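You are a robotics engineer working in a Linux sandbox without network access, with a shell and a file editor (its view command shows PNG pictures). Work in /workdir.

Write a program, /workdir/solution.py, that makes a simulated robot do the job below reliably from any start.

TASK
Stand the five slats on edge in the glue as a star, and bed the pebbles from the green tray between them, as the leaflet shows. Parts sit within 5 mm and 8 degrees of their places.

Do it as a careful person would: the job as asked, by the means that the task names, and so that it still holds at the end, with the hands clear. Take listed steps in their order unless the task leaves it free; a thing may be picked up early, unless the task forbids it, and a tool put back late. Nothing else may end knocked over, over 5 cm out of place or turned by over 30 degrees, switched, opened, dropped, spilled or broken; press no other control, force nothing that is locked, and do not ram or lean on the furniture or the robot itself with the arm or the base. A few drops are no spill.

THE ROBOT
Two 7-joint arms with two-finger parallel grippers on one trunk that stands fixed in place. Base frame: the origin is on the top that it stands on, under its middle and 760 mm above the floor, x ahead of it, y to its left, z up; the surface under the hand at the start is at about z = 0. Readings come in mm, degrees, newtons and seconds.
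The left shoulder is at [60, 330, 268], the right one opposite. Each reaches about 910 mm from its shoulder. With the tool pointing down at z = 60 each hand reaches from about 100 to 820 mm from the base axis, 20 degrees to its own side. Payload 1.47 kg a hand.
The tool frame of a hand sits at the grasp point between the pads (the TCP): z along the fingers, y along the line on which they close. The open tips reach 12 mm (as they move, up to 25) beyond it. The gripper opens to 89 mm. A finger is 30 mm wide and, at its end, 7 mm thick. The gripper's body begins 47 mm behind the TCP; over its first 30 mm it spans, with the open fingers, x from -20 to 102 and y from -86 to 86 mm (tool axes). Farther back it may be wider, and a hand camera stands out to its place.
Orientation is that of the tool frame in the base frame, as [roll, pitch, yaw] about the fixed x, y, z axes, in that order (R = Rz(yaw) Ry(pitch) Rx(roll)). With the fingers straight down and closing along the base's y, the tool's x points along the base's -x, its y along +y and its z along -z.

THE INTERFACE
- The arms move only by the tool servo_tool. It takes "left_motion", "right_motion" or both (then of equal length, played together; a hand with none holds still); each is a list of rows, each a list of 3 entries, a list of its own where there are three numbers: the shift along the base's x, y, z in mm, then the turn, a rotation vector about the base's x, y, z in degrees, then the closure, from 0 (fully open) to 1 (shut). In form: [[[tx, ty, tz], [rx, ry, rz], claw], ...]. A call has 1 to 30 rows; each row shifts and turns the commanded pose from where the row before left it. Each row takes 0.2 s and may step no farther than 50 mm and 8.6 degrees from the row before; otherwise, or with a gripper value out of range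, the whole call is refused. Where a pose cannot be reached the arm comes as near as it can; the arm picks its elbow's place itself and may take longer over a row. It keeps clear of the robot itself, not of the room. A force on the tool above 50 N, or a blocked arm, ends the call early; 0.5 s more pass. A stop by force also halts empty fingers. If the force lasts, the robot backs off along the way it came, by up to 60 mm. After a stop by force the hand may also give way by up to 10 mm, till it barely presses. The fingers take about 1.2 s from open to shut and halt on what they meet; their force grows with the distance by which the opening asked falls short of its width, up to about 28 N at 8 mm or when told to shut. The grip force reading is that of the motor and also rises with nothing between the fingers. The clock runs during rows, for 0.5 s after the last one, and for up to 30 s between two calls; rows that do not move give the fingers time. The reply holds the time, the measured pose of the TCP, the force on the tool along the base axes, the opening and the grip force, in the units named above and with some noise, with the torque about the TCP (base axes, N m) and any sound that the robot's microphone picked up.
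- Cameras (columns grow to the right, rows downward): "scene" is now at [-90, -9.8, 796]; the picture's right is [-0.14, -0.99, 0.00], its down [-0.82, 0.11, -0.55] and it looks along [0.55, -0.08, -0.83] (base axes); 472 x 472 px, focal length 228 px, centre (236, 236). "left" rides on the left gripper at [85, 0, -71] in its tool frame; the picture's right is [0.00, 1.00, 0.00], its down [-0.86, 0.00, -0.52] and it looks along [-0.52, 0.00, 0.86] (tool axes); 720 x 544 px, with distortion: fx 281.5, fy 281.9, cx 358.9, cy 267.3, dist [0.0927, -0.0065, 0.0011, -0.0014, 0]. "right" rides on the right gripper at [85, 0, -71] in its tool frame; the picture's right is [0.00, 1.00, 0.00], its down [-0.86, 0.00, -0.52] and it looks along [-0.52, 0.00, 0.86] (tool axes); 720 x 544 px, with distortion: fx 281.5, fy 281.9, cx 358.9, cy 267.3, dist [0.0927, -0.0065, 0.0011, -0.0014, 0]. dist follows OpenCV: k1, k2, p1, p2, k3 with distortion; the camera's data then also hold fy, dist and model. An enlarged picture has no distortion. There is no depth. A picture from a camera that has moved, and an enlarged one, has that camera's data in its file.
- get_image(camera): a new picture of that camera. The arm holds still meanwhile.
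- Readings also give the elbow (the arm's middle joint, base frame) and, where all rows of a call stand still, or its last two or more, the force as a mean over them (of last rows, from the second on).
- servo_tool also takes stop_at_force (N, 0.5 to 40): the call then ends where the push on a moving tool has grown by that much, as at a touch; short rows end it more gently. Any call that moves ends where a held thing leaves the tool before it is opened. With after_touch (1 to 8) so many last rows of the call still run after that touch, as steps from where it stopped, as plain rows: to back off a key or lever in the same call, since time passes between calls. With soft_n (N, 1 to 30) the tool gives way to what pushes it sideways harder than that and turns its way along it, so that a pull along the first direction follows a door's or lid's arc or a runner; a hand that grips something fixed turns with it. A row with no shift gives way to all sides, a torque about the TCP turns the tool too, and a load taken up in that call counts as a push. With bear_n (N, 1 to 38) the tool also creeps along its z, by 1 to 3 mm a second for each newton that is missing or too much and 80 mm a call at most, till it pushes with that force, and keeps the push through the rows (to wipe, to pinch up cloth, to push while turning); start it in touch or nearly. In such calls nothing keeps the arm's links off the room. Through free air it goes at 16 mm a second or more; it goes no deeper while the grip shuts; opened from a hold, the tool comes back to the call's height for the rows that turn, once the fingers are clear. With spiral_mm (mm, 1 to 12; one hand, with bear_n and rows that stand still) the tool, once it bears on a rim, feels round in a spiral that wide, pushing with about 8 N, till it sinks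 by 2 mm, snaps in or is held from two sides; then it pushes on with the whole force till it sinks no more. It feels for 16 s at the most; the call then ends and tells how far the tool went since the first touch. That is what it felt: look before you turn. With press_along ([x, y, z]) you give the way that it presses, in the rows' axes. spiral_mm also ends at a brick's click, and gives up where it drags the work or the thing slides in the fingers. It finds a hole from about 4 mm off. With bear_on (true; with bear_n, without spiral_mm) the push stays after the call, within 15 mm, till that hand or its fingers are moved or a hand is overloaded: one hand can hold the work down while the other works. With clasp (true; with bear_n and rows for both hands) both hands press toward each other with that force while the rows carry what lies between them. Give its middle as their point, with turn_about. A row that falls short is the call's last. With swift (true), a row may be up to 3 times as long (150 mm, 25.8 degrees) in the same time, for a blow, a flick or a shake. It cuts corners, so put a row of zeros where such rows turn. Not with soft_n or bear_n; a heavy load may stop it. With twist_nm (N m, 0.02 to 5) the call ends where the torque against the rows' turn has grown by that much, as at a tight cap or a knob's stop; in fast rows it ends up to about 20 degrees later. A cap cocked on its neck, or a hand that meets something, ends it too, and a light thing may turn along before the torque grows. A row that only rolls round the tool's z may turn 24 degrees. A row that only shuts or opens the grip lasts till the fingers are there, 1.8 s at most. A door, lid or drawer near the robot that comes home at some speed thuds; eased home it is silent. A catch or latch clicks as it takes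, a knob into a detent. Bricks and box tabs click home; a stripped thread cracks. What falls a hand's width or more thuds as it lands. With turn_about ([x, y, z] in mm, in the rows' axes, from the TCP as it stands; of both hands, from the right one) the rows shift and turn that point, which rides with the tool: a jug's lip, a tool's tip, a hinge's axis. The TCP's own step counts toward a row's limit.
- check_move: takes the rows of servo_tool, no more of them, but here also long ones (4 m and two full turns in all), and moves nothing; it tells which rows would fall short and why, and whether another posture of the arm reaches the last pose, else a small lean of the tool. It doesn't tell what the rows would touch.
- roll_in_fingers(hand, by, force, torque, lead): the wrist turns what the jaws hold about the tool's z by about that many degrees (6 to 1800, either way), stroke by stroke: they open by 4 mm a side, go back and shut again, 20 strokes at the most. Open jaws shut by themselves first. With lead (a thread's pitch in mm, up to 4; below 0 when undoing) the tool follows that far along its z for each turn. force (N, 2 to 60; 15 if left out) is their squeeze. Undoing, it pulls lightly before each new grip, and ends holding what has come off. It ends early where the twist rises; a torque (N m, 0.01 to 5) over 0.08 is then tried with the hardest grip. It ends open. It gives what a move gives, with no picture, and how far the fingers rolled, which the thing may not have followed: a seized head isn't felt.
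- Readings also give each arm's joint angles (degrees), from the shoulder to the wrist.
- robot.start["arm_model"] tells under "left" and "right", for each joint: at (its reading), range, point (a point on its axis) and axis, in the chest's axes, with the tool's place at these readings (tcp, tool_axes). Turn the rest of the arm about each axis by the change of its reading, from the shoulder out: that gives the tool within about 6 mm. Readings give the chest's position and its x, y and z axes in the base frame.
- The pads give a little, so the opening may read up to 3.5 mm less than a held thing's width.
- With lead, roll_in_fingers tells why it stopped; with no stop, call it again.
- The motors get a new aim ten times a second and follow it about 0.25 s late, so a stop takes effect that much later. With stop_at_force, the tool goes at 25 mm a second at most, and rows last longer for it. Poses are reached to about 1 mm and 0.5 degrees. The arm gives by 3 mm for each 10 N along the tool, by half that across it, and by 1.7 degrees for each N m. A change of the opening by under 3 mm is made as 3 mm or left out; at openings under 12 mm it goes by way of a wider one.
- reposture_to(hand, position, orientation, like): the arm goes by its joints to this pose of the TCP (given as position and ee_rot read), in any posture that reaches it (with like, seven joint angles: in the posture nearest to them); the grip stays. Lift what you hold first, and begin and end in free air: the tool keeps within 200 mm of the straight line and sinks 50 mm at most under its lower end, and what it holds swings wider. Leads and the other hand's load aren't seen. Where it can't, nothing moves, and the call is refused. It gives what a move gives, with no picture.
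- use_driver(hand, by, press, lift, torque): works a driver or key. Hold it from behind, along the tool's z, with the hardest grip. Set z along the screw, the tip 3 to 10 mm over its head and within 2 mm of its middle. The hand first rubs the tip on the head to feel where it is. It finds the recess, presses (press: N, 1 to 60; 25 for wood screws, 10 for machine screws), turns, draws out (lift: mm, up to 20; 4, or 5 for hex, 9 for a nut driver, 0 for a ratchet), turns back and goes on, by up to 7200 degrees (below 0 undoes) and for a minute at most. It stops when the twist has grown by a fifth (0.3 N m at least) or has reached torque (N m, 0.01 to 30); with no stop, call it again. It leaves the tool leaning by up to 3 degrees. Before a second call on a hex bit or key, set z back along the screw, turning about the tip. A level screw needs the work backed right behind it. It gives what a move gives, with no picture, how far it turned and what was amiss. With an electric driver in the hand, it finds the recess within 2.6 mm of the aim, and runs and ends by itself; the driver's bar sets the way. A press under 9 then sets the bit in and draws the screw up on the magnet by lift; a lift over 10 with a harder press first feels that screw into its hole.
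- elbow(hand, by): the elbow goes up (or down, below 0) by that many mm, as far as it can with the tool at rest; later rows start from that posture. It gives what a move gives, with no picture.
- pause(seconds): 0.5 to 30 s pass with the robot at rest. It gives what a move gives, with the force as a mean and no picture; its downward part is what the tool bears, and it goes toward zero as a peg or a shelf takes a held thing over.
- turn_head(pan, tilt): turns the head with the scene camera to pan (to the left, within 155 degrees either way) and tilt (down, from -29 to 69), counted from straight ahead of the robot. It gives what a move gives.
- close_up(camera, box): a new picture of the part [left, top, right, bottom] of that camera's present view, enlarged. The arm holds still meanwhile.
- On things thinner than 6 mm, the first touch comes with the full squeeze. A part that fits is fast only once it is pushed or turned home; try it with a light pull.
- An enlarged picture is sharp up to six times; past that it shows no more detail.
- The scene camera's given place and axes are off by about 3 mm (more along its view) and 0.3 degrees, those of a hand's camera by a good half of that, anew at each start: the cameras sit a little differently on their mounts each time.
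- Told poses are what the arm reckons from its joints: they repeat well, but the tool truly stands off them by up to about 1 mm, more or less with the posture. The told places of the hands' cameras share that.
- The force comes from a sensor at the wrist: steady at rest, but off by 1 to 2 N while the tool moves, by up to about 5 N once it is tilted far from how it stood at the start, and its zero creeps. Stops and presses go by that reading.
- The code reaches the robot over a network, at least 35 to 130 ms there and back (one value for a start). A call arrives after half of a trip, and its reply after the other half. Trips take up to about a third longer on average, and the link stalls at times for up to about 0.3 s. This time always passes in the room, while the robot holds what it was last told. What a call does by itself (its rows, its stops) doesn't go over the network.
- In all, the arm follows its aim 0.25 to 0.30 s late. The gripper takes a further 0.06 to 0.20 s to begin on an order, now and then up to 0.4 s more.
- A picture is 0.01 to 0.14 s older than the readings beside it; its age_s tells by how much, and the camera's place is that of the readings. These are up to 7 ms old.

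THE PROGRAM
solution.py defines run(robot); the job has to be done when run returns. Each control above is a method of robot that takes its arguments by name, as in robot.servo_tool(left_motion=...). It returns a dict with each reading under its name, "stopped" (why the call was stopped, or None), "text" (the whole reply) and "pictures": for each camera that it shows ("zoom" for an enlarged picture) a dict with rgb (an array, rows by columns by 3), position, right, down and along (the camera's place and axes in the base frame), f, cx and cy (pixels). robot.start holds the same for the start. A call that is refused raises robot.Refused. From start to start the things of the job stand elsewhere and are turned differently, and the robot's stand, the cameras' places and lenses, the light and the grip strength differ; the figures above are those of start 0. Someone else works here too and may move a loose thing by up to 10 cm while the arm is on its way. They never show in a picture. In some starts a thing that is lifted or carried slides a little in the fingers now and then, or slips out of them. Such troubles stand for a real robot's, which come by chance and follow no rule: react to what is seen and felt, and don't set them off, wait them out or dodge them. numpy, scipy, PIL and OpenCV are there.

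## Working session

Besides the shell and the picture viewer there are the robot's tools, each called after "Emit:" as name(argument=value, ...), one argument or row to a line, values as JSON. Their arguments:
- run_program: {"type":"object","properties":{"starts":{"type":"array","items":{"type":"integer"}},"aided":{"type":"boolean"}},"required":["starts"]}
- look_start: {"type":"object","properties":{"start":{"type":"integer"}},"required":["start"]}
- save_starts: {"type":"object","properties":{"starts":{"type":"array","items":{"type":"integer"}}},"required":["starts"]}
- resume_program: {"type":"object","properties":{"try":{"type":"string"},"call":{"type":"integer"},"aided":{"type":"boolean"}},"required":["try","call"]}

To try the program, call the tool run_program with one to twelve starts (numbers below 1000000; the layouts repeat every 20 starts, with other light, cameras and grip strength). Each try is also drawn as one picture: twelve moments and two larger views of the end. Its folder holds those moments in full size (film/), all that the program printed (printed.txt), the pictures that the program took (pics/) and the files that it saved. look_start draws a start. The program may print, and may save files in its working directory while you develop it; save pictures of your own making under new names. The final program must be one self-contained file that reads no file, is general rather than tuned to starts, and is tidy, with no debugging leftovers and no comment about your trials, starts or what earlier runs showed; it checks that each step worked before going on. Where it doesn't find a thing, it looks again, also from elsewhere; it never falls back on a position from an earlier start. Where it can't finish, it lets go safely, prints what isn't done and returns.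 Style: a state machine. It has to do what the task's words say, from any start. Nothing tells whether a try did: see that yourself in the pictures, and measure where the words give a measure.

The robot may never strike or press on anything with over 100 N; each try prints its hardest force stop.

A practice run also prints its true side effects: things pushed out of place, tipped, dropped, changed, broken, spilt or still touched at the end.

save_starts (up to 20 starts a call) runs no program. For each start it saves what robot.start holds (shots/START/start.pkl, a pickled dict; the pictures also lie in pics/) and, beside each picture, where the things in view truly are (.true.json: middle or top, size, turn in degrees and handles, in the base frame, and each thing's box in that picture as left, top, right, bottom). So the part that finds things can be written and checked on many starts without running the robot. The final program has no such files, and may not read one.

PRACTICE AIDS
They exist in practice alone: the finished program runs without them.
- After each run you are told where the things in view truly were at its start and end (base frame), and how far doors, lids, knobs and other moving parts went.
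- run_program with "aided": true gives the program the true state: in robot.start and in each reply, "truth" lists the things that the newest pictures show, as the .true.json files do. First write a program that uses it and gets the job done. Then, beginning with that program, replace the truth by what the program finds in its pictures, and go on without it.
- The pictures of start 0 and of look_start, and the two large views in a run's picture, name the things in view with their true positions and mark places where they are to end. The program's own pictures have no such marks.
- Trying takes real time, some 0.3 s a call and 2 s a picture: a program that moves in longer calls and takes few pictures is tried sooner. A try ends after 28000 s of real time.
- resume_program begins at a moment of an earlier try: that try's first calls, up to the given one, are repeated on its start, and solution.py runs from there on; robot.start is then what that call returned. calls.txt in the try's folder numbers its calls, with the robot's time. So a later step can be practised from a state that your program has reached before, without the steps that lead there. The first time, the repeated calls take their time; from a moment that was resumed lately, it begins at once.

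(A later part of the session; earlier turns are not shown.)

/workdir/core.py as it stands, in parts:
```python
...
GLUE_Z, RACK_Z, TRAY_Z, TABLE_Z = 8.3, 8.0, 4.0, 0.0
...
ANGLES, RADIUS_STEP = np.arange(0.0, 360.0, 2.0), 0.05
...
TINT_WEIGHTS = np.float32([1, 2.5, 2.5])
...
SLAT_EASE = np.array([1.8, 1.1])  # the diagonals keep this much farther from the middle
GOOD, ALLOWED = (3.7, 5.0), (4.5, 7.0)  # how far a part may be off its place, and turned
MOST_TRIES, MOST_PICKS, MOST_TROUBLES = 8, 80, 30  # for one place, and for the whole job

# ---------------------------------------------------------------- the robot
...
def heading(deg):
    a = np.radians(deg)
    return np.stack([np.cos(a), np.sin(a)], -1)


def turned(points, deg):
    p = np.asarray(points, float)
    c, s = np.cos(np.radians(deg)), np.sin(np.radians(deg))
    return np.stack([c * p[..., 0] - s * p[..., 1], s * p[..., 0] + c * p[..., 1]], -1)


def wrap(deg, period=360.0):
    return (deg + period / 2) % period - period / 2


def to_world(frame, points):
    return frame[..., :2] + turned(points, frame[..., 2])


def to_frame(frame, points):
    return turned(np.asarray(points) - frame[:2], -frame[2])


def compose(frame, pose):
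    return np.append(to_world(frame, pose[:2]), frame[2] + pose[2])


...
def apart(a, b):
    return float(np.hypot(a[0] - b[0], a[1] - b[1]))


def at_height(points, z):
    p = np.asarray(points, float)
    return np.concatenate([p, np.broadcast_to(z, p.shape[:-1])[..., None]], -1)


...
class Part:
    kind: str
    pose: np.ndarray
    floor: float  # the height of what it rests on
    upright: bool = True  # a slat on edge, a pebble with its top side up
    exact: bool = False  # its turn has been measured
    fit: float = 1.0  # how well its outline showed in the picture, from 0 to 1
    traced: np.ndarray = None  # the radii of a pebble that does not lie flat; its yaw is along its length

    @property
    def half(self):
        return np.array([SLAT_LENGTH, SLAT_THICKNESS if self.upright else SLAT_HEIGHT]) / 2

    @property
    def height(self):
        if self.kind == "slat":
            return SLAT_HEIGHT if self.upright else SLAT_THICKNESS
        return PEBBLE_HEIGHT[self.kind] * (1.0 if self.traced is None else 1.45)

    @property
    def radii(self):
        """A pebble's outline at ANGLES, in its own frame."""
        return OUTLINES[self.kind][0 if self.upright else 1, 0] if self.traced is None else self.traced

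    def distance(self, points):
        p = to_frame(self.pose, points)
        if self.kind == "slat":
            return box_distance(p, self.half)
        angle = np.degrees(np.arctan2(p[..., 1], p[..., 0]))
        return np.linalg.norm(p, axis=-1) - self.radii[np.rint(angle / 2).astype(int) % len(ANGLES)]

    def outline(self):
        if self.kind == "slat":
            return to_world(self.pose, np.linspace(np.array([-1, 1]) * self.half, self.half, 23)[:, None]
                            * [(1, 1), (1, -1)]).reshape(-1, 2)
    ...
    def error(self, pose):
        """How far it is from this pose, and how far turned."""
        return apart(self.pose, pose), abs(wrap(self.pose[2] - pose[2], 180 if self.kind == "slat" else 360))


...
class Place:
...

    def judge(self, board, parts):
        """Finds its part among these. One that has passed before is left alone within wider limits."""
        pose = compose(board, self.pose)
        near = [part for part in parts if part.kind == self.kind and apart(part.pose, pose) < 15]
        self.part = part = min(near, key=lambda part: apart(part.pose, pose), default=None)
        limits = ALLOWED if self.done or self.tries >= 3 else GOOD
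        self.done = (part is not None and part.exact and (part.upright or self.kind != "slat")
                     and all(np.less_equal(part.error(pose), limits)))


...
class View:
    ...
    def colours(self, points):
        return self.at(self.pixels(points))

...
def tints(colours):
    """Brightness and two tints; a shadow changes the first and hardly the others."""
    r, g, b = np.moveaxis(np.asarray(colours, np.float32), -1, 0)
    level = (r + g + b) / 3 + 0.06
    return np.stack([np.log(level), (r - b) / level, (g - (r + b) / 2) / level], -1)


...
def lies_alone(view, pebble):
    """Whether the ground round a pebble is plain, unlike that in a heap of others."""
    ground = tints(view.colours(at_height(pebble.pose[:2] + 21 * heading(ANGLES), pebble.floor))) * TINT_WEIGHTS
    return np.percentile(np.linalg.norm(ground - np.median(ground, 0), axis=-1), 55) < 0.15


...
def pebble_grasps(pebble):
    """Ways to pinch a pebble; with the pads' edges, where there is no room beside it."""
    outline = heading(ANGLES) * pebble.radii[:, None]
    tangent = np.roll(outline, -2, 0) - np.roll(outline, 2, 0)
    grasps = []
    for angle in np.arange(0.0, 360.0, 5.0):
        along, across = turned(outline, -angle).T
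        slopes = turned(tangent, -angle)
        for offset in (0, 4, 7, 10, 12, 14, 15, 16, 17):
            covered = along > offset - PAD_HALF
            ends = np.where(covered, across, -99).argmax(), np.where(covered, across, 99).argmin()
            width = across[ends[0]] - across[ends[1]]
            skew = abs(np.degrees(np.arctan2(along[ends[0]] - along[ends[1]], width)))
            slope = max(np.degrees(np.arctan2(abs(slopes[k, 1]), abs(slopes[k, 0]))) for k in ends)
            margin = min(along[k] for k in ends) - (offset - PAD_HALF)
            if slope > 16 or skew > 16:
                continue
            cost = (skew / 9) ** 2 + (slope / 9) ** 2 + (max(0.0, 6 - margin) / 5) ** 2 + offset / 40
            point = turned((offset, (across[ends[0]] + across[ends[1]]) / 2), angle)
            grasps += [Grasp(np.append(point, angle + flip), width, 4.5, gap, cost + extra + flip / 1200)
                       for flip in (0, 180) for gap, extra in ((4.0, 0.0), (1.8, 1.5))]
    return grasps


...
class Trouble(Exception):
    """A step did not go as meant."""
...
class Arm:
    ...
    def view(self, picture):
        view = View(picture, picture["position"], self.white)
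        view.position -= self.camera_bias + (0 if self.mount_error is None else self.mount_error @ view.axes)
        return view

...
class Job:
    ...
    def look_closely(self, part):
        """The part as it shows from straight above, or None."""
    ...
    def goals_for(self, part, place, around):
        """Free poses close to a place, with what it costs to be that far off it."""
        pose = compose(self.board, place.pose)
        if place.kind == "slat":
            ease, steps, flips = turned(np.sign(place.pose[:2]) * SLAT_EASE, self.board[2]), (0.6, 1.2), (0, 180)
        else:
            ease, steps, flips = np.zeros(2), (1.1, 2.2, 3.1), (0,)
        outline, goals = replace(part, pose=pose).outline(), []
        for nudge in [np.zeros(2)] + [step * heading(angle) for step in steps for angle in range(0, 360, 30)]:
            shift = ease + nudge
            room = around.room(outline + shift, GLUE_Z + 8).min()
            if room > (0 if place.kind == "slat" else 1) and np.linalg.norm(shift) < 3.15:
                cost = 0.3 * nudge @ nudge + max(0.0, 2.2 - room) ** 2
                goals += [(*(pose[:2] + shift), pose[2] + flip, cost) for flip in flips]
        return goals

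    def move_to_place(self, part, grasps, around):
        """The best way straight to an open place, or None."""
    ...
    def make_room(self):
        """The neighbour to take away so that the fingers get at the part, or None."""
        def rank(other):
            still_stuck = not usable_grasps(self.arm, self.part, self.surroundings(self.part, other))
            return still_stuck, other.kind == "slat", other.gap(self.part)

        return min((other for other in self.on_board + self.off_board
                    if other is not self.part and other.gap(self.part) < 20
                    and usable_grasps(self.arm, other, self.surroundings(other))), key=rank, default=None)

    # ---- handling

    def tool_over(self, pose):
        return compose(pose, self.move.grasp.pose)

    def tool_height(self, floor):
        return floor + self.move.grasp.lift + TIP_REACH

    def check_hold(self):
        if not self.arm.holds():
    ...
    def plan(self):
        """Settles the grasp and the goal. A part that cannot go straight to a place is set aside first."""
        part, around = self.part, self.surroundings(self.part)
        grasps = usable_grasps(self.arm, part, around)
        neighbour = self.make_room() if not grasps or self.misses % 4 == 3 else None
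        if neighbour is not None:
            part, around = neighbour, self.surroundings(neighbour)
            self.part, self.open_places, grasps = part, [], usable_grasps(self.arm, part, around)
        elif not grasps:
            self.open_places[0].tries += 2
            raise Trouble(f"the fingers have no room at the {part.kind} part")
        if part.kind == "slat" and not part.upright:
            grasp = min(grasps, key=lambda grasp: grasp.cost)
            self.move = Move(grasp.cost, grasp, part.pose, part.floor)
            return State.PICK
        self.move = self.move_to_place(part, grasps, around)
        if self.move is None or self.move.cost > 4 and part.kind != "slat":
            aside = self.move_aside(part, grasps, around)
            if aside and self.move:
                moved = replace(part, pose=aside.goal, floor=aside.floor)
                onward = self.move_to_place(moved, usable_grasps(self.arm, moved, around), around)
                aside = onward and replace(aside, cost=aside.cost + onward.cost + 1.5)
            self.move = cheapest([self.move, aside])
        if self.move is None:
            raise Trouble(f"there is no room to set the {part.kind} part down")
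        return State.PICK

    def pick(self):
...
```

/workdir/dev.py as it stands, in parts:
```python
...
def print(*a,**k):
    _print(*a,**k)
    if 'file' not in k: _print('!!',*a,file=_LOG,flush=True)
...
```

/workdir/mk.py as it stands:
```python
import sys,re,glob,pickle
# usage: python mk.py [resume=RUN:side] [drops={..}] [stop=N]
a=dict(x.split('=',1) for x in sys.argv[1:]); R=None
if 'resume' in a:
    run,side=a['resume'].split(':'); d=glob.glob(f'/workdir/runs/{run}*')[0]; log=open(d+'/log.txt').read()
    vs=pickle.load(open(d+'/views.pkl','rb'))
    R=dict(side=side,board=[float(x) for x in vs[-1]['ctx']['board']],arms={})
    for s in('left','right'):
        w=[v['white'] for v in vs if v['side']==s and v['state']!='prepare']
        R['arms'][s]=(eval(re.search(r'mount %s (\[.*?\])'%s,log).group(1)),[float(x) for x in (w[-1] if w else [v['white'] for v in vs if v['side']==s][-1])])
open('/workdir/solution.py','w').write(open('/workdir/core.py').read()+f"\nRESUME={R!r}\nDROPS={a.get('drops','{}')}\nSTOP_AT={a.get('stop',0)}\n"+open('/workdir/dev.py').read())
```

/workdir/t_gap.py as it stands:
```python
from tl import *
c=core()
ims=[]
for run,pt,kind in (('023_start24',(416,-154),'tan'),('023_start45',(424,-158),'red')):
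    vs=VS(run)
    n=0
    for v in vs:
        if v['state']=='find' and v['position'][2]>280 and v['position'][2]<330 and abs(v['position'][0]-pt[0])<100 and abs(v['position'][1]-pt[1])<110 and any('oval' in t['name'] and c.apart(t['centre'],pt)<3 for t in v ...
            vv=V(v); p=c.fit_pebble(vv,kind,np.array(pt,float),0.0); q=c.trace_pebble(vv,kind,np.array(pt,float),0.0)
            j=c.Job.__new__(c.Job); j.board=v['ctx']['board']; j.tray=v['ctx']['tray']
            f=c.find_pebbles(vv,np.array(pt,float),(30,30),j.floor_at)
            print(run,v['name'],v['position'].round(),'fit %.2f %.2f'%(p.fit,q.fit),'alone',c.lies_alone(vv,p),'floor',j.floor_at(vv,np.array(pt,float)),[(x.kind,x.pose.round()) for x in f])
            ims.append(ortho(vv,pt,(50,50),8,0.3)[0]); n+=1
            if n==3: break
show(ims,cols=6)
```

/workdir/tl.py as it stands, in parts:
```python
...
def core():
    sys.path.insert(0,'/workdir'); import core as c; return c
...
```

```bash
cd /workdir && python - <<'EOF'
s=open('core.py').read()
def rep(a,b):
    global s
    assert s.count(a)==1,(s.count(a),a)
    s=s.replace(a,b)
rep('''    """Whether the ground round a pebble is plain, unlike that in a heap of others."""
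    ground = tints(view.colours(at_height(pebble.pose[:2] + 21 * heading(ANGLES), pebble.floor))) * TINT_WEIGHTS
    return np.percentile(np.linalg.norm(ground - np.median(ground, 0), axis=-1), 55) < 0.15
''','''    """Whether the ground round a pebble has plain stretches, unlike that in a heap of others."""
    ground = tints(view.colours(at_height(pebble.pose[:2] + 21 * heading(ANGLES), pebble.floor))) * TINT_WEIGHTS
    return np.percentile(np.linalg.norm(ground - np.roll(ground, 7, 0), axis=-1), 40) < 0.13
''')
rep('''GOOD, ALLOWED = (3.7, 5.0), (4.5, 7.0)  # how far a part may be off its place, and turned
''','''GOOD, ALLOWED = (3.7, 5.0), (4.5, 7.0)  # how far a part may be off its place, and turned
MOST_SWAY = 2.5  # how far a slat's ends may stand sideways, into the pebbles' room
''')
rep('''    def judge(self, board, parts):
        """Finds its part among these. One that has passed before is left alone within wider limits."""
        pose = compose(board, self.pose)
        near = [part for part in parts if part.kind == self.kind and apart(part.pose, pose) < 15]
        self.part = part = min(near, key=lambda part: apart(part.pose, pose), default=None)
        limits = ALLOWED if self.done or self.tries >= 3 else GOOD
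        self.done = (part is not None and part.exact and (part.upright or self.kind != "slat")
                     and all(np.less_equal(part.error(pose), limits)))
''','''    @property
    def ease(self):
        """The shift on the board that leaves more room for the fingers between the slats."""
        return np.sign(self.pose[:2]) * SLAT_EASE * (self.kind == "slat")

    def judge(self, board, parts):
        """Finds its part among these. Once pebbles lie round it, one that has passed has wider limits."""
        pose = compose(board, self.pose)
        near = [part for part in parts if part.kind == self.kind and apart(part.pose, pose) < 15]
        self.part = part = min(near, key=lambda part: apart(part.pose, pose), default=None)
        lenient = self.tries >= 3 or self.done and any(other.kind != "slat" for other in parts)
        self.done = (part is not None and part.exact
                     and all(np.less_equal(part.error(pose), ALLOWED if lenient else GOOD)))
        if self.done and self.kind == "slat":
            ends = to_frame(board, to_world(part.pose, part.half * [(1, 0), (-1, 0)]))
            sway = np.abs(to_frame(self.pose, ends - self.ease)[:, 1]).max()
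            self.done = part.upright and (lenient or sway < MOST_SWAY)
''')
rep('''        if place.kind == "slat":
            ease, steps, flips = turned(np.sign(place.pose[:2]) * SLAT_EASE, self.board[2]), (0.6, 1.2), (0, 180)
        else:
            ease, steps, flips = np.zeros(2), (1.1, 2.2, 3.1), (0,)
''','''        steps, flips = ((0.6, 1.2), (0, 180)) if place.kind == "slat" else ((1.1, 2.2, 3.1), (0,))
''')
rep('''            shift = ease + nudge
''','''            shift = turned(place.ease, self.board[2]) + nudge
''')
rep('''        neighbour = self.make_room() if not grasps or self.misses % 4 == 3 else None
''','''        hemmed_in = not grasps or self.misses % 4 == 3 and part.kind != "slat"
        neighbour = self.make_room() if hemmed_in else None
''')
rep('''            if aside and self.move:
                moved''','''            if aside and (self.move or wanted):
                moved''')
rep('''        self.move = self.move_to_place(part, grasps, around)
        if self.move is None or''','''        wanted = part.exact and part.floor != GLUE_Z and self.open_places
        self.move = self.move_to_place(part, grasps, around)
        if self.move is None or''')
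rep('''        if self.move is None:
            raise Trouble(f"there is no room to set the {part.kind} part down")
''','''        if self.move is None:
            self.doubt_neighbours()
            raise Trouble(f"there is no room to set the {part.kind} part down")
''')
rep('''    # ---- handling
''','''    def doubt_neighbours(self):
        """Counts a try for a place that is blocked, and has the parts round it judged strictly again."""
        for blocked in self.open_places[:1]:
            blocked.tries += 2
            for place in self.places:
                place.done = place.done and apart(place.pose, blocked.pose) > 60

    # ---- handling
''')
open('core.py','w').write(s)
EOF
python t_gap.py; grep -n "STRAY\|!!\|ASIDE" runs/023_start45/log.txt | head -30
```

```text
023_start24 883_zoom [ 449. -163.  319.] fit 0.97 0.97 alone True floor 0.0 [('tan', array([ 416., -154.,   80.]))]
023_start24 904_zoom [ 448. -165.  319.] fit 0.97 0.97 alone True floor 0.0 [('tan', array([ 416., -154.,   79.]))]
023_start24 1262_zoom [359. -45. 311.] fit 0.97 0.97 alone True floor 0.0 [('tan', array([ 416., -152.,   88.]))]
023_start45 529_zoom [ 447. -165.  317.] fit 1.00 1.00 alone True floor 0.0 [('red', array([ 424., -158.,   13.]))]
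023_start45 548_zoom [ 447. -164.  317.] fit 1.00 1.00 alone True floor 0.0 [('red', array([ 424., -158.,   15.]))]
37:!! CARRY: the slat part has left the fingers
49:!! SET_DOWN: the slat part came to rest 8 mm above the glue
56:       STRAY slat [-49.8, 60.5, 128.4] False True 0.92 [truth d [0.1, -0.1] z 12.0 dyaw 57 tilt 90]
58:116 t204 p30 plan (0.0) slat grasp [32.0, 0.0, 180.0] w 21.3 2.0 6.0 cost 0.5 to ASIDE shift [306.9, 13.1, 130.2] room 36.6
122:262 t482 p60 plan (0.6) red grasp [-0.4, 0.1, 260.0] w 28.9 4.5 4.0 cost 0.1 to ASIDE shift [446.2, -362.5, 4.3] room 10.0
141:!! CARRY: the red part has left the fingers
146:       STRAY red [18.9, -50.7, 122.7] True False 0.99 [truth d [0.9, 0.3] z 17.0 dyaw 165 tilt 176]
162:!! PICK: the red part does not show where it was
178:354 t663 p80 plan (1.4) red grasp [-0.4, -0.1, 280.0] w 28.9 4.5 4.0 cost 3.8 to ASIDE shift [446.2, -361.7, 9.5] room 12.2
203:       STRAY red [43.4, 1.1, 6.7] True False 0.99 [truth d [-0.1, 1.0] z 17.0 dyaw -9 tilt 176]
206:396 t740 p88 plan (0.5) red grasp [15.9, -1.8, 530.0] w 24.1 4.5 4.0 cost 3.0 to ASIDE shift [446.2, -362.5, 8.0] room 7.7
231:       STRAY red [43.3, 0.5, 6.7] True False 0.99 [truth d [-0.1, 1.7] z 17.0 dyaw -9 tilt 176]
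234:438 t815 p96 plan (0.4) red grasp [16.9, -2.0, 530.0] w 23.8 4.5 4.0 cost 3.5 to ASIDE shift [446.2, -362.5, 8.0] room 8.1
253:!! CARRY: the red part has left the fingers
257:!! FIND: no red part is to be found
261:!! FIND: no red part is to be found
311:591 t1106 p139 plan (1.1) tan grasp [-0.4, -0.1, 280.0] w 28.5 4.5 1.8 cost 5.6 to ASIDE shift [446.2, -362.5, -11.0] room 9.7
353:662 t1241 p155 plan (1.7) black grasp [-0.4, -10.0, 270.0] w 26.2 4.5 4.0 cost 4.3 to ASIDE shift [446.2, -362.5, -23.2] room 11.3
365:684 t1282 p159 plan (2.6) black grasp [-0.0, 0.3, 185.0] w 20.9 4.5 4.0 cost 3.9 to ASIDE shift [434.2, -306.5, -118.4] room 23.6
407:757 t1426 p175 plan (0.4) black grasp [-0.4, 0.0, 270.0] w 26.2 4.5 4.0 cost 0.0 to ASIDE shift [446.2, -314.5, -14.5] room 22.4
419:779 t1467 p179 plan (0.4) black grasp [-0.0, 0.3, 185.0] w 20.9 4.5 4.0 cost 0.0 to ASIDE shift [446.2, -314.5, -14.0] room 24.6
431:801 t1506 p183 plan (0.4) black grasp [-0.0, 0.3, 185.0] w 20.9 4.5 4.0 cost 0.0 to ASIDE shift [446.2, -314.5, -13.9] room 24.5
443:823 t1546 p187 plan (0.4) black grasp [-0.0, 0.3, 185.0] w 20.9 4.5 4.0 cost 0.0 to ASIDE shift [446.2, -314.5, -13.6] room 24.7
455:844 t1585 p191 plan (0.5) black grasp [-0.0, 0.3, 185.0] w 20.9 4.5 4.0 cost 0.0 to ASIDE shift [446.2, -314.5, -13.5] room 24.5
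467:866 t1625 p195 plan (0.5) black grasp [-0.0, 0.3, 185.0] w 20.9 4.5 4.0 cost 0.0 to ASIDE shift [446.2, -314.5, -13.3] room 24.6
479:887 t1663 p199 plan (0.5) black grasp [-0.0, 0.3, 185.0] w 20.9 4.5 4.0 cost 0.0 to ASIDE shift [446.2, -314.5, -13.5] room 24.3
491:909 t1704 p203 plan (0.6) black grasp [-0.0, 0.3, 185.0] w 20.9 4.5 4.0 cost 0.0 to ASIDE shift [446.2, -314.5, -13.3] room 24.7
503:930 t1743 p207 plan (0.5) black grasp [-0.0, 0.3, 185.0] w 20.9 4.5 4.0 cost 0.0 to ASIDE shift [446.2, -314.5, -13.9] room 24.5
515:951 t1782 p211 plan (0.4) black grasp [-0.0, 0.3, 185.0] w 20.9 4.5 4.0 cost 0.0 to ASIDE shift [446.2, -314.5, -13.9] room 24.4
527:973 t1822 p215 plan (0.4) black grasp [-0.0, 0.3, 185.0] w 20.9 4.5 4.0 cost 0.0 to ASIDE shift [446.2, -314.5, -13.8] room 24.6
```

```bash
cd /workdir && awk 'length>120{print FILENAME":"FNR": "length}' core.py; python -m pyflakes core.py 2>&1 | head; python - <<'EOF'
import re,ast
s=open('/workdir/core.py').read()
names=set(re.findall(r'\b[A-Za-z_][A-Za-z_0-9]*\b',s))
for n in sorted(names):
    if len(re.findall(r'\b'+n+r'\b',s))==1 and (n.isupper() or re.search(r'def '+n+r'\b',s) or re.search(r'self\.'+n+r'\b',s)): print(n,end=' ')
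EOF
awk 'length>120{print FNR": "$0}' core.py
```

```text
core.py:551: 124
core.py:640: 129
core.py:914: 121
core.py:1052: 121
core.py:1055: 122
python3.13: No module named pyflakes
BORDER_REPLICATE INTER_LINEAR find finish pick plan prepare review set_down stand_up tip_over 551:         fits = usable * (cv2.filter2D(like, -1, disc / disc.sum()) - cv2.filter2D(like * (free > 4), -1, ring / ring.sum()))
640:         return sum(2.0 * (np.linalg.norm(tools[:, :2] - tool[:2], axis=-1) < 6) * (np.abs(wrap(tools[:, 2] - tool[2], 180)) < 12)
914:         self.places = [Place(step, kind, np.array(pose)) for step, (kind, poses) in enumerate(LEAFLET) for pose in poses]
1052:             same = [old for old in known if old.exact and old.kind == pebble.kind and apart(old.pose, pebble.pose) < 1.5]
1055:                 self.on_board.append(replace(seen, pose=np.append(pebble.pose[:2], seen.pose[2])) if seen.exact else seen)
```

```bash
cd /workdir && python - <<'EOF'
s=open('core.py').read()
def rep(a,b):
    global s
    assert s.count(a)==1,(s.count(a),a)
    s=s.replace(a,b)
rep('''        fits = usable * (cv2.filter2D(like, -1, disc / disc.sum()) - cv2.filter2D(like * (free > 4), -1, ring / ring.sum()))
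''','''        fits = usable * (cv2.filter2D(like, -1, disc / disc.sum())
                         - cv2.filter2D(like * (free > 4), -1, ring / ring.sum()))
''')
rep('''        return sum(2.0 * (np.linalg.norm(tools[:, :2] - tool[:2], axis=-1) < 6) * (np.abs(wrap(tools[:, 2] - tool[2], 180)) < 12)
                   for tool in self.mishaps)
''','''        return sum(2.0 * (np.linalg.norm(tools[:, :2] - tool[:2], axis=-1) < 6)
                   * (np.abs(wrap(tools[:, 2] - tool[2], 180)) < 12) for tool in self.mishaps)
''')
rep('''        self.places = [Place(step, kind, np.array(pose)) for step, (kind, poses) in enumerate(LEAFLET) for pose in poses]
''','''        self.places = [Place(step, kind, np.array(pose))
                       for step, (kind, poses) in enumerate(LEAFLET) for pose in poses]
''')
rep('''            same = [old for old in known if old.exact and old.kind == pebble.kind and apart(old.pose, pebble.pose) < 1.5]
            seen = same[0] if same else self.look_closely(pebble) if pebble.floor == GLUE_Z else None
            if seen is not None:
                self.on_board.append(replace(seen, pose=np.append(pebble.pose[:2], seen.pose[2])) if seen.exact else seen)
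''','''            seen = next((old for old in known
                         if old.exact and old.kind == pebble.kind and apart(old.pose, pebble.pose) < 1.5), None)
            if seen is None and pebble.floor == GLUE_Z:
                seen = self.look_closely(pebble)
            if seen is not None:
                pose = np.append(pebble.pose[:2], seen.pose[2]) if seen.exact else seen.pose
                self.on_board.append(replace(seen, pose=pose))
''')
rep('''    """Ways to pinch a pebble; with the pads' edges, where there is no room beside it."""''',
    '''    """Ways to pinch a pebble, from the pads' middles out to their edges, which need less room beside it."""''')
open('core.py','w').write(s)
EOF
awk 'length>120{print FNR": "$0}' core.py; python mk.py 'drops={"rand":2}' && python -c "import ast;ast.parse(open('/workdir/solution.py').read())"
```

```text
(no output)
```

Emit:
run_program(
  starts=[24,45,50,53,57,62],
  aided=true,
)

```text
start 24: the program crashed; ended at 2675 s after 1501 calls; force stops 0; side effects: none; picture: runs/024_start24/film.png
truly, at the start (base frame, mm): painted slat middle [312.0, 267.0, 19.0], turned -83.0 degrees; painted slat middle [317.0, 227.0, 19.0], turned -83.0 degrees; painted slat middle [322.0, 187.0, 19.0], turned -83.0 degrees; painted slat middle [326.0, 147.0, 19.0], turned -83.0 degrees; painted slat middle [331.0, 108.0, 19.0], turned -83.0 degrees; oval pebble middle [504.0, -254.0, 13.0], turned -5.0 degrees; oval pebble middle [450.0, -403.0, 13.0], turned 4.0 degrees; oval pebble middle [509.0, -402.0, 12.0], turned -11.0 degrees; oval pebble middle [395.0, -302.0, 12.0], turned -10.0 degrees; oval pebble middle [509.0, -350.0, 12.0], turned -10.0 degrees; oval pebble middle [396.0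, -201.0, 12.0], turned 4.0 degrees; oval pebble middle [507.0, -202.0, 12.0], turned -23.0 degrees; oval pebble middle [393.0, -253.0, 12.0], turned -20.0 degrees; oval pebble middle [396.0, -403.0, 12.0], turned -15.0 degrees; oval pebble middle [449.0, -303.0, 12.0], turned 12.0 degrees; oval pebble middle [448.0, -253.0, 12.0], turned 16.0 degrees
truly, at the end (base frame, mm): painted slat middle [307.0, -85.0, 19.0], turned -50.0 degrees; painted slat middle [411.0, -80.0, 19.0], turned -126.0 degrees; painted slat middle [306.0, -7.0, 19.0], turned -126.0 degrees; painted slat middle [409.0, -4.0, 19.0], turned -50.0 degrees; painted slat middle [359.0, -44.0, 19.0], turned 2.0 degrees; oval pebble middle [316.0, -46.0, 17.0], turned 3.0 degrees; oval pebble middle [283.0, -26.0, 17.0], turned -69.0 degrees; oval pebble middle [284.0, -65.0, 17.0], turned -109.0 degrees; oval pebble middle [435.0, -22.0, 17.0], turned -108.0 degrees; oval pebble middle [393.0, -253.0, 12.0], turned -20.0 degrees; oval pebble middle [452.0, -202.0, 12.0], turned 19.0 degrees; oval pebble middle [396.0, -351.0, 12.0], turned -5.0 degrees; paper sheet middle [350.0, -50.0, 0.0], its own corners [[201.0, 55.0, 0.0], [202.0, -155.0, 1.0], [499.0, -155.0, 1.0], [498.0, 55.0, 0.0]], 100% lying open; glue brush middle [240.0, -213.0, 4.0], turned 38.0 degrees; glued panel middle [358.0, -42.0, 4.0], turned -88.0 degrees; lid middle [480.0, 450.0, 46.0], turned -90.0 degrees
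truly, parts that move: blower dial turns from 0 (shut) to 100 (open) degrees: 0 at the start, 0 to 0 on the way, 0 at the end
CARRY: the slat part has left the fingers
CARRY: the left arm did not get there: stopped in row 8 (left hand): the held thing left the tool; the commanded pose is now the measured one
CARRY: the red part has left the fingers
CARRY: the tan part has left the fingers
PICK: a finger met something beside the tan part
PICK: the tan part does not show where it was
PICK: the tan part does not show where it was
PICK: the tan part has turned in the fingers
too many calls

start 45: the program ran to its end; ended at 1437 s after 765 calls; force stops 0; side effects: none; picture: runs/024_start45/film.png
truly, at the start (base frame, mm): painted slat middle [389.0, 255.0, 19.0], turned -92.0 degrees; painted slat middle [388.0, 215.0, 19.0], turned -92.0 degrees; painted slat middle [387.0, 175.0, 19.0], turned -92.0 degrees; painted slat middle [385.0, 135.0, 19.0], turned -92.0 degrees; painted slat middle [384.0, 95.0, 19.0], turned -92.0 degrees; oval pebble middle [504.0, -254.0, 13.0], turned -5.0 degrees; oval pebble middle [450.0, -403.0, 13.0], turned 4.0 degrees; oval pebble middle [509.0, -402.0, 12.0], turned -11.0 degrees; oval pebble middle [395.0, -302.0, 12.0], turned -10.0 degrees; oval pebble middle [509.0, -350.0, 12.0], turned -10.0 degrees; oval pebble middle [396.0, -201.0, 12.0], turned 4.0 degrees; oval pebble middle [507.0, -202.0, 12.0], turned -23.0 degrees; oval pebble middle [393.0, -253.0, 12.0], turned -20.0 degrees; oval pebble middle [396.0, -403.0, 12.0], turned -15.0 degrees; oval pebble middle [464.0, -316.0, 12.0], turned -119.0 degrees; oval pebble middle [448.0, -253.0, 12.0], turned 16.0 degrees
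truly, at the end (base frame, mm): painted slat middle [307.0, -85.0, 19.0], turned -50.0 degrees; painted slat middle [410.0, -81.0, 19.0], turned -126.0 degrees; painted slat middle [306.0, -8.0, 19.0], turned -126.0 degrees; painted slat middle [408.0, -5.0, 19.0], turned -50.0 degrees; painted slat middle [359.0, -44.0, 19.0], turned 3.0 degrees; oval pebble middle [316.0, -47.0, 17.0], turned 2.0 degrees; oval pebble middle [282.0, -27.0, 17.0], turned -68.0 degrees; oval pebble middle [282.0, -65.0, 17.0], turned -109.0 degrees; oval pebble middle [434.0, -23.0, 17.0], turned -109.0 degrees; oval pebble middle [341.0, -88.0, 16.0], turned -103.0 degrees; oval pebble middle [336.0, -1.0, 16.0], turned -72.0 degrees; oval pebble middle [380.0, -89.0, 16.0], turned -73.0 degrees; oval pebble middle [312.0, 16.0, 16.0], turned -33.0 degrees; oval pebble middle [314.0, -108.0, 16.0], turned -142.0 degrees; oval pebble middle [402.0, 18.0, 16.0], turned -141.0 degrees; oval pebble middle [406.0, -104.0, 16.0], turned -33.0 degrees
CARRY: the slat part has left the fingers
CARRY: the tan part has left the fingers
PICK: the right arm was stopped as it rose: stopped in row 4 (right hand): the held thing left the tool; the commanded pose is now the measured one
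CARRY: the black part has left the fingers
The star is complete.

start 50: the program ran to its end; ended at 1970 s after 1006 calls; force stops 0; side effects: none; picture: runs/024_start50/film.png
truly, at the start (base frame, mm): painted slat middle [356.0, 262.0, 19.0], turned -81.0 degrees; painted slat middle [362.0, 222.0, 19.0], turned -81.0 degrees; painted slat middle [369.0, 183.0, 19.0], turned -81.0 degrees; painted slat middle [375.0, 143.0, 19.0], turned -81.0 degrees; painted slat middle [382.0, 104.0, 19.0], turned -81.0 degrees; oval pebble middle [504.0, -254.0, 13.0], turned -5.0 degrees; oval pebble middle [450.0, -403.0, 13.0], turned 4.0 degrees; oval pebble middle [509.0, -402.0, 12.0], turned -11.0 degrees; oval pebble middle [395.0, -302.0, 12.0], turned -10.0 degrees; oval pebble middle [509.0, -349.0, 12.0], turned -10.0 degrees; oval pebble middle [396.0, -201.0, 12.0], turned 4.0 degrees; oval pebble middle [508.0, -202.0, 12.0], turned -23.0 degrees; oval pebble middle [393.0, -253.0, 12.0], turned -20.0 degrees; oval pebble middle [396.0, -403.0, 12.0], turned -15.0 degrees; oval pebble middle [449.0, -303.0, 12.0], turned 12.0 degrees; oval pebble middle [448.0, -253.0, 12.0], turned 16.0 degrees
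truly, at the end (base frame, mm): painted slat middle [307.0, -83.0, 19.0], turned 130.0 degrees; painted slat middle [411.0, -79.0, 19.0], turned -126.0 degrees; painted slat middle [305.0, -6.0, 19.0], turned -126.0 degrees; painted slat middle [410.0, -2.0, 19.0], turned -50.0 degrees; painted slat middle [358.0, -42.0, 19.0], turned 3.0 degrees; oval pebble middle [317.0, -45.0, 17.0], turned 3.0 degrees; oval pebble middle [284.0, -63.0, 17.0], turned -108.0 degrees; oval pebble middle [284.0, -24.0, 17.0], turned -68.0 degrees; oval pebble middle [434.0, -20.0, 17.0], turned -108.0 degrees; oval pebble middle [336.0, 0.0, 16.0], turned -73.0 degrees; oval pebble middle [382.0, -85.0, 16.0], turned -73.0 degrees; oval pebble middle [338.0, -88.0, 16.0], turned -103.0 degrees; oval pebble middle [316.0, -104.0, 16.0], turned -140.0 degrees; oval pebble middle [402.0, 20.0, 16.0], turned -139.0 degrees; oval pebble middle [406.0, -102.0, 16.0], turned -32.0 degrees; speckled round pebble middle [313.0, -443.0, 10.0], turned -109.0 degrees
CARRY: the slat part has left the fingers
STAND_UP: it found no way there; nothing moved
CARRY: the tan part has left the fingers
CARRY: the grey part has left the fingers
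SET_DOWN: the grey part came to rest 15 mm above the glue
SET_DOWN: the grey part came to rest 15 mm above the glue
SET_DOWN: the grey part came to rest 15 mm above the glue
FIND: no grey part is to be found
FIND: no grey part is to be found
FIND: no grey part is to be found
FIND: no grey part is to be found
FIND: no grey part is to be found
FIND: no grey part is to be found
Not done: the grey part at [46.0, 61.0] on the board.
Not done: the grey part at [46.0, -61.0] on the board.
Not done: the grey part at [-46.0, -61.0] on the board.

start 53: the program ran to its end; ended at 1869 s after 994 calls; force stops 0; side effects: none; picture: runs/024_start53/film.png
truly, at the start (base frame, mm): painted slat middle [423.0, 259.0, 19.0], turned -115.0 degrees; painted slat middle [405.0, 223.0, 19.0], turned -115.0 degrees; painted slat middle [388.0, 187.0, 19.0], turned -115.0 degrees; painted slat middle [371.0, 151.0, 19.0], turned -115.0 degrees; painted slat middle [354.0, 115.0, 19.0], turned -115.0 degrees; oval pebble middle [504.0, -254.0, 13.0], turned -5.0 degrees; oval pebble middle [450.0, -403.0, 13.0], turned 4.0 degrees; oval pebble middle [509.0, -402.0, 12.0], turned -11.0 degrees; oval pebble middle [395.0, -302.0, 12.0], turned -10.0 degrees; oval pebble middle [509.0, -350.0, 12.0], turned -10.0 degrees; oval pebble middle [396.0, -201.0, 12.0], turned 4.0 degrees; oval pebble middle [507.0, -202.0, 12.0], turned -23.0 degrees; oval pebble middle [393.0, -253.0, 12.0], turned -20.0 degrees; oval pebble middle [396.0, -403.0, 12.0], turned -15.0 degrees; oval pebble middle [442.0, -292.0, 12.0], turned -1.0 degrees; oval pebble middle [448.0, -253.0, 12.0], turned 16.0 degrees
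truly, at the end (base frame, mm): painted slat middle [370.0, 64.0, 19.0], turned 168.0 degrees; painted slat middle [414.0, -86.0, 19.0], turned 52.0 degrees; painted slat middle [310.0, -8.0, 19.0], turned -129.0 degrees; painted slat middle [415.0, -10.0, 19.0], turned 127.0 degrees; painted slat middle [360.0, -48.0, 19.0], turned 180.0 degrees; oval pebble middle [319.0, -47.0, 17.0], turned 1.0 degrees; oval pebble middle [406.0, -48.0, 17.0], turned -1.0 degrees; oval pebble middle [437.0, -67.0, 17.0], turned -70.0 degrees; oval pebble middle [287.0, -25.0, 17.0], turned -72.0 degrees; oval pebble middle [286.0, -65.0, 17.0], turned -112.0 degrees; oval pebble middle [437.0, -28.0, 17.0], turned -111.0 degrees; oval pebble middle [457.0, -361.0, 12.0], turned -168.0 degrees; oval pebble middle [342.0, -89.0, 16.0], turned -109.0 degrees; oval pebble middle [382.0, -90.0, 16.0], turned -75.0 degrees; oval pebble middle [314.0, -108.0, 16.0], turned -143.0 degrees; oval pebble middle [407.0, 14.0, 16.0], turned -143.0 degrees
CARRY: the slat part has left the fingers
SET_DOWN: the slat part came to rest 29 mm above the glue
CARRY: the left arm did not get there: stopped in row 11 (left hand): the held thing left the tool; the commanded pose is now the measured one
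CARRY: the slat part has left the fingers
FIND: no slat part is to be found
FIND: no slat part is to be found
CARRY: the black part has left the fingers
PICK: the right arm was stopped as it rose: stopped in row 4 (right hand): the held thing left the tool; the commanded pose is now the measured one
SET_DOWN: the black part came to rest 16 mm above the glue
SET_DOWN: the black part came to rest 14 mm above the glue
SET_DOWN: the black part came to rest 16 mm above the glue
SET_DOWN: the black part came to rest 14 mm above the glue
SET_DOWN: the black part came to rest 16 mm above the glue
SET_DOWN: the black part came to rest 9 mm above the glue
SET_DOWN: the black part came to rest 16 mm above the glue
SET_DOWN: the black part came to rest 9 mm above the glue
Not done: the slat part at [-50.0, -38.0] on the board.
Not done: the black part at [-20.0, 43.0] on the board.

start 57: the program ran to its end; ended at 1181 s after 620 calls; force stops 0; side effects: none; picture: runs/024_start57/film.png
truly, at the start (base frame, mm): painted slat middle [330.0, 257.0, 19.0], turned -76.0 degrees; painted slat middle [340.0, 218.0, 19.0], turned -76.0 degrees; painted slat middle [349.0, 179.0, 19.0], turned -76.0 degrees; painted slat middle [358.0, 140.0, 19.0], turned -76.0 degrees; painted slat middle [368.0, 101.0, 19.0], turned -76.0 degrees; oval pebble middle [504.0, -254.0, 13.0], turned -5.0 degrees; oval pebble middle [450.0, -403.0, 13.0], turned 4.0 degrees; oval pebble middle [509.0, -402.0, 12.0], turned -11.0 degrees; oval pebble middle [395.0, -302.0, 12.0], turned -10.0 degrees; oval pebble middle [509.0, -350.0, 12.0], turned -10.0 degrees; oval pebble middle [396.0, -201.0, 12.0], turned 4.0 degrees; oval pebble middle [507.0, -202.0, 12.0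], turned -23.0 degrees; oval pebble middle [393.0, -253.0, 12.0], turned -20.0 degrees; oval pebble middle [396.0, -403.0, 12.0], turned -15.0 degrees; oval pebble middle [449.0, -303.0, 12.0], turned 12.0 degrees; oval pebble middle [448.0, -253.0, 12.0], turned 16.0 degrees
truly, at the end (base frame, mm): painted slat middle [331.0, 54.0, 4.0], turned -90.0 degrees; painted slat middle [410.0, -82.0, 19.0], turned -126.0 degrees; painted slat middle [304.0, -9.0, 19.0], turned -126.0 degrees; painted slat middle [357.0, -45.0, 19.0], turned 2.0 degrees; painted slat middle [409.0, -5.0, 19.0], turned -50.0 degrees; oval pebble middle [450.0, -403.0, 13.0], turned 4.0 degrees; oval pebble middle [395.0, -302.0, 12.0], turned -10.0 degrees; oval pebble middle [396.0, -201.0, 12.0], turned 4.0 degrees; oval pebble middle [393.0, -253.0, 12.0], turned -20.0 degrees; oval pebble middle [396.0, -403.0, 12.0], turned -15.0 degrees; oval pebble middle [449.0, -303.0, 12.0], turned 12.0 degrees; oval pebble middle [448.0, -253.0, 12.0], turned 16.0 degrees; oval pebble middle [452.0, -202.0, 12.0], turned 19.0 degrees; oval pebble middle [396.0, -351.0, 12.0], turned -5.0 degrees; speckled round pebble middle [313.0, -443.0, 10.0], turned -109.0 degrees; large speckled angular pebble middle [312.0, -470.0, 9.0], turned 99.0 degrees
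t the fingers
PICK: the slat part does not show where it was
PICK: a finger met something beside the slat part
PICK: the fingers closed to 0.0 mm on a width of 21.3 mm
PICK: a finger met something beside the slat part
PICK: the fingers closed to 0.0 mm on a width of 21.3 mm
PICK: the fingers closed to 0.0 mm on a width of 21.3 mm
PICK: the fingers closed to 0.0 mm on a width of 21.3 mm
PICK: a finger met something beside the slat part
PICK: a finger met something beside the slat part
PICK: the fingers closed to 0.0 mm on a width of 21.3 mm
PICK: the fingers closed to 0.0 mm on a width of 21.3 mm
PICK: the fingers closed to 0.0 mm on a width of 21.3 mm
PICK: the fingers closed to 0.0 mm on a width of 21.3 mm
PICK: the fingers closed to 0.0 mm on a width of 21.3 mm
PICK: a finger met something beside the slat part
PICK: the fingers closed to 0.0 mm on a width of 21.3 mm
PICK: the fingers closed to 0.0 mm on a width of 21.3 mm
PICK: the fingers closed to 0.0 mm on a width of 21.3 mm
PICK: the fingers closed to 0.0 mm on a width of 21.3 mm
PICK: the fingers closed to 0.0 mm on a width of 21.3 mm
PICK: the fingers closed to 0.0 mm on a width of 21.3 mm
PICK: the fingers closed to 0.0 mm on a width of 21.3 mm
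PICK: the fingers closed to 0.0 mm on a width of 21.3 mm
PICK: the fingers closed to 0.0 mm on a width of 21.3 mm
PICK: the fingers closed to 0.0 mm on a width of 21.3 mm
PICK: the fingers closed to 0.0 mm on a width of 21.3 mm
PICK: the fingers closed to 0.0 mm on a width of 21.3 mm
PICK: the fingers closed to 0.0 mm on a width of 21.3 mm
PICK: the fingers closed to 0.0 mm on a width of 21.3 mm
PICK: the fingers closed to 0.0 mm on a width of 21.3 mm
Not done: the slat part at [-50.0, -38.0] on the board.
Not done: the red part at [43.0, 0.0] on the board.
Not done: the red part at [-43.0, 0.0] on the board.
Not done: the tan part at [75.0, 20.0] on the board.
Not done: the tan part at [-75.0, 20.0] on the board.
Not done: the tan part at [75.0, -20.0] on the board.
Not done: the tan part at [-75.0, -20.0] on the board.
Not done: the black part at [20.0, 43.0] on the board.
Not done: the black part at [-20.0, 43.0] on the board.
Not done: the black part at [20.0, -43.0] on the board.
Not done: the black part at [-20.0, -43.0] on the board.
Not done: the grey part at [46.0, 61.0] on the board.
Not done: the grey part at [-46.0, 61.0] on the board.
Not done: the grey part at [46.0, -61.0] on the board.
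Not done: the grey part at [-46.0, -61.0] on the board.

start 62: the program ran to its end; ended at 1034 s after 592 calls; force stops 0; side effects: none; picture: runs/024_start62/film.png
truly, at the start (base frame, mm): painted slat middle [308.0, 251.0, 19.0], turned -58.0 degrees; painted slat middle [329.0, 217.0, 19.0], turned -58.0 degrees; painted slat middle [350.0, 183.0, 19.0], turned -58.0 degrees; painted slat middle [371.0, 149.0, 19.0], turned -58.0 degrees; painted slat middle [392.0, 115.0, 19.0], turned -58.0 degrees; oval pebble middle [504.0, -254.0, 13.0], turned -5.0 degrees; oval pebble middle [450.0, -403.0, 13.0], turned 4.0 degrees; oval pebble middle [509.0, -402.0, 12.0], turned -11.0 degrees; oval pebble middle [395.0, -302.0, 12.0], turned -10.0 degrees; oval pebble middle [509.0, -350.0, 12.0], turned -10.0 degrees; oval pebble middle [396.0, -201.0, 12.0], turned 4.0 degrees; oval pebble middle [507.0, -202.0, 12.0], turned -23.0 degrees; oval pebble middle [393.0, -253.0, 12.0], turned -20.0 degrees; oval pebble middle [396.0, -403.0, 12.0], turned -15.0 degrees; oval pebble middle [449.0, -303.0, 12.0], turned 12.0 degrees; oval pebble middle [448.0, -253.0, 12.0], turned 16.0 degrees
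truly, at the end (base frame, mm): painted slat middle [413.0, -88.0, 19.0], turned -126.0 degrees; painted slat middle [377.0, 61.0, 4.0], turned -103.0 degrees; painted slat middle [307.0, -12.0, 19.0], turned -127.0 degrees; painted slat middle [360.0, -50.0, 19.0], turned 1.0 degrees; painted slat middle [412.0, -10.0, 19.0], turned -50.0 degrees; oval pebble middle [450.0, -403.0, 13.0], turned 4.0 degrees; oval pebble middle [395.0, -302.0, 12.0], turned -10.0 degrees; oval pebble middle [396.0, -201.0, 12.0], turned 4.0 degrees; oval pebble middle [393.0, -253.0, 12.0], turned -20.0 degrees; oval pebble middle [396.0, -403.0, 12.0], turned -15.0 degrees; oval pebble middle [449.0, -303.0, 12.0], turned 12.0 degrees; oval pebble middle [448.0, -253.0, 12.0], turned 16.0 degrees; oval pebble middle [452.0, -202.0, 12.0], turned 19.0 degrees; oval pebble middle [396.0, -351.0, 12.0], turned -5.0 degrees; speckled round pebble middle [313.0, -443.0, 10.0], turned -109.0 degrees; large speckled angular pebble middle [312.0, -470.0, 9.0], turned 99.0 degrees
CARRY: the slat part has left the fingers
PICK: the slat part does not show where it was
PICK: a finger met something beside the slat part
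PICK: a finger met something beside the slat part
PICK: a finger met something beside the slat part
PICK: a finger met something beside the slat part
PICK: a finger met something beside the slat part
PICK: a finger met something beside the slat part
PICK: a finger met something beside the slat part
PICK: the fingers closed to 0.0 mm on a width of 21.3 mm
PICK: a finger met something beside the slat part
PICK: a finger met something beside the slat part
PICK: a finger met something beside the slat part
PICK: the slat part does not show where it was
PICK: a finger met something beside the slat part
PICK: the fingers closed to 0.0 mm on a width of 21.3 mm
PICK: a finger met something beside the slat part
PICK: the fingers closed to 0.0 mm on a width of 21.3 mm
PICK: a finger met something beside the slat part
PICK: the fingers closed to 0.0 mm on a width of 21.3 mm
PICK: a finger met something beside the slat part
PICK: a finger met something beside the slat part
PICK: a finger met something beside the slat part
PICK: a finger met something beside the slat part
PICK: a finger met something beside the slat part
PICK: the fingers closed to 0.0 mm on a width of 21.3 mm
PICK: a finger met something beside the slat part
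PICK: the fingers closed to 0.0 mm on a width of 21.3 mm
PICK: the fingers closed to 0.0 mm on a width of 21.3 mm
PICK: a finger met something beside the slat part
PICK: a finger met something beside the slat part
Not done: the slat part at [-50.0, -38.0] on the board.
Not done: the red part at [43.0, 0.0] on the board.
Not done: the red part at [-43.0, 0.0] on the board.
Not done: the tan part at [75.0, 20.0] on the board.
Not done: the tan part at [-75.0, 20.0] on the board.
Not done: the tan part at [75.0, -20.0] on the board.
Not done: the tan part at [-75.0, -20.0] on the board.
Not done: the black part at [20.0, 43.0] on the board.
Not done: the black part at [-20.0, 43.0] on the board.
Not done: the black part at [20.0, -43.0] on the board.
Not done: the black part at [-20.0, -43.0] on the board.
Not done: the grey part at [46.0, 61.0] on the board.
Not done: the grey part at [-46.0, 61.0] on the board.
Not done: the grey part at [46.0, -61.0] on the board.
Not done: the grey part at [-46.0, -61.0] on the board.
```

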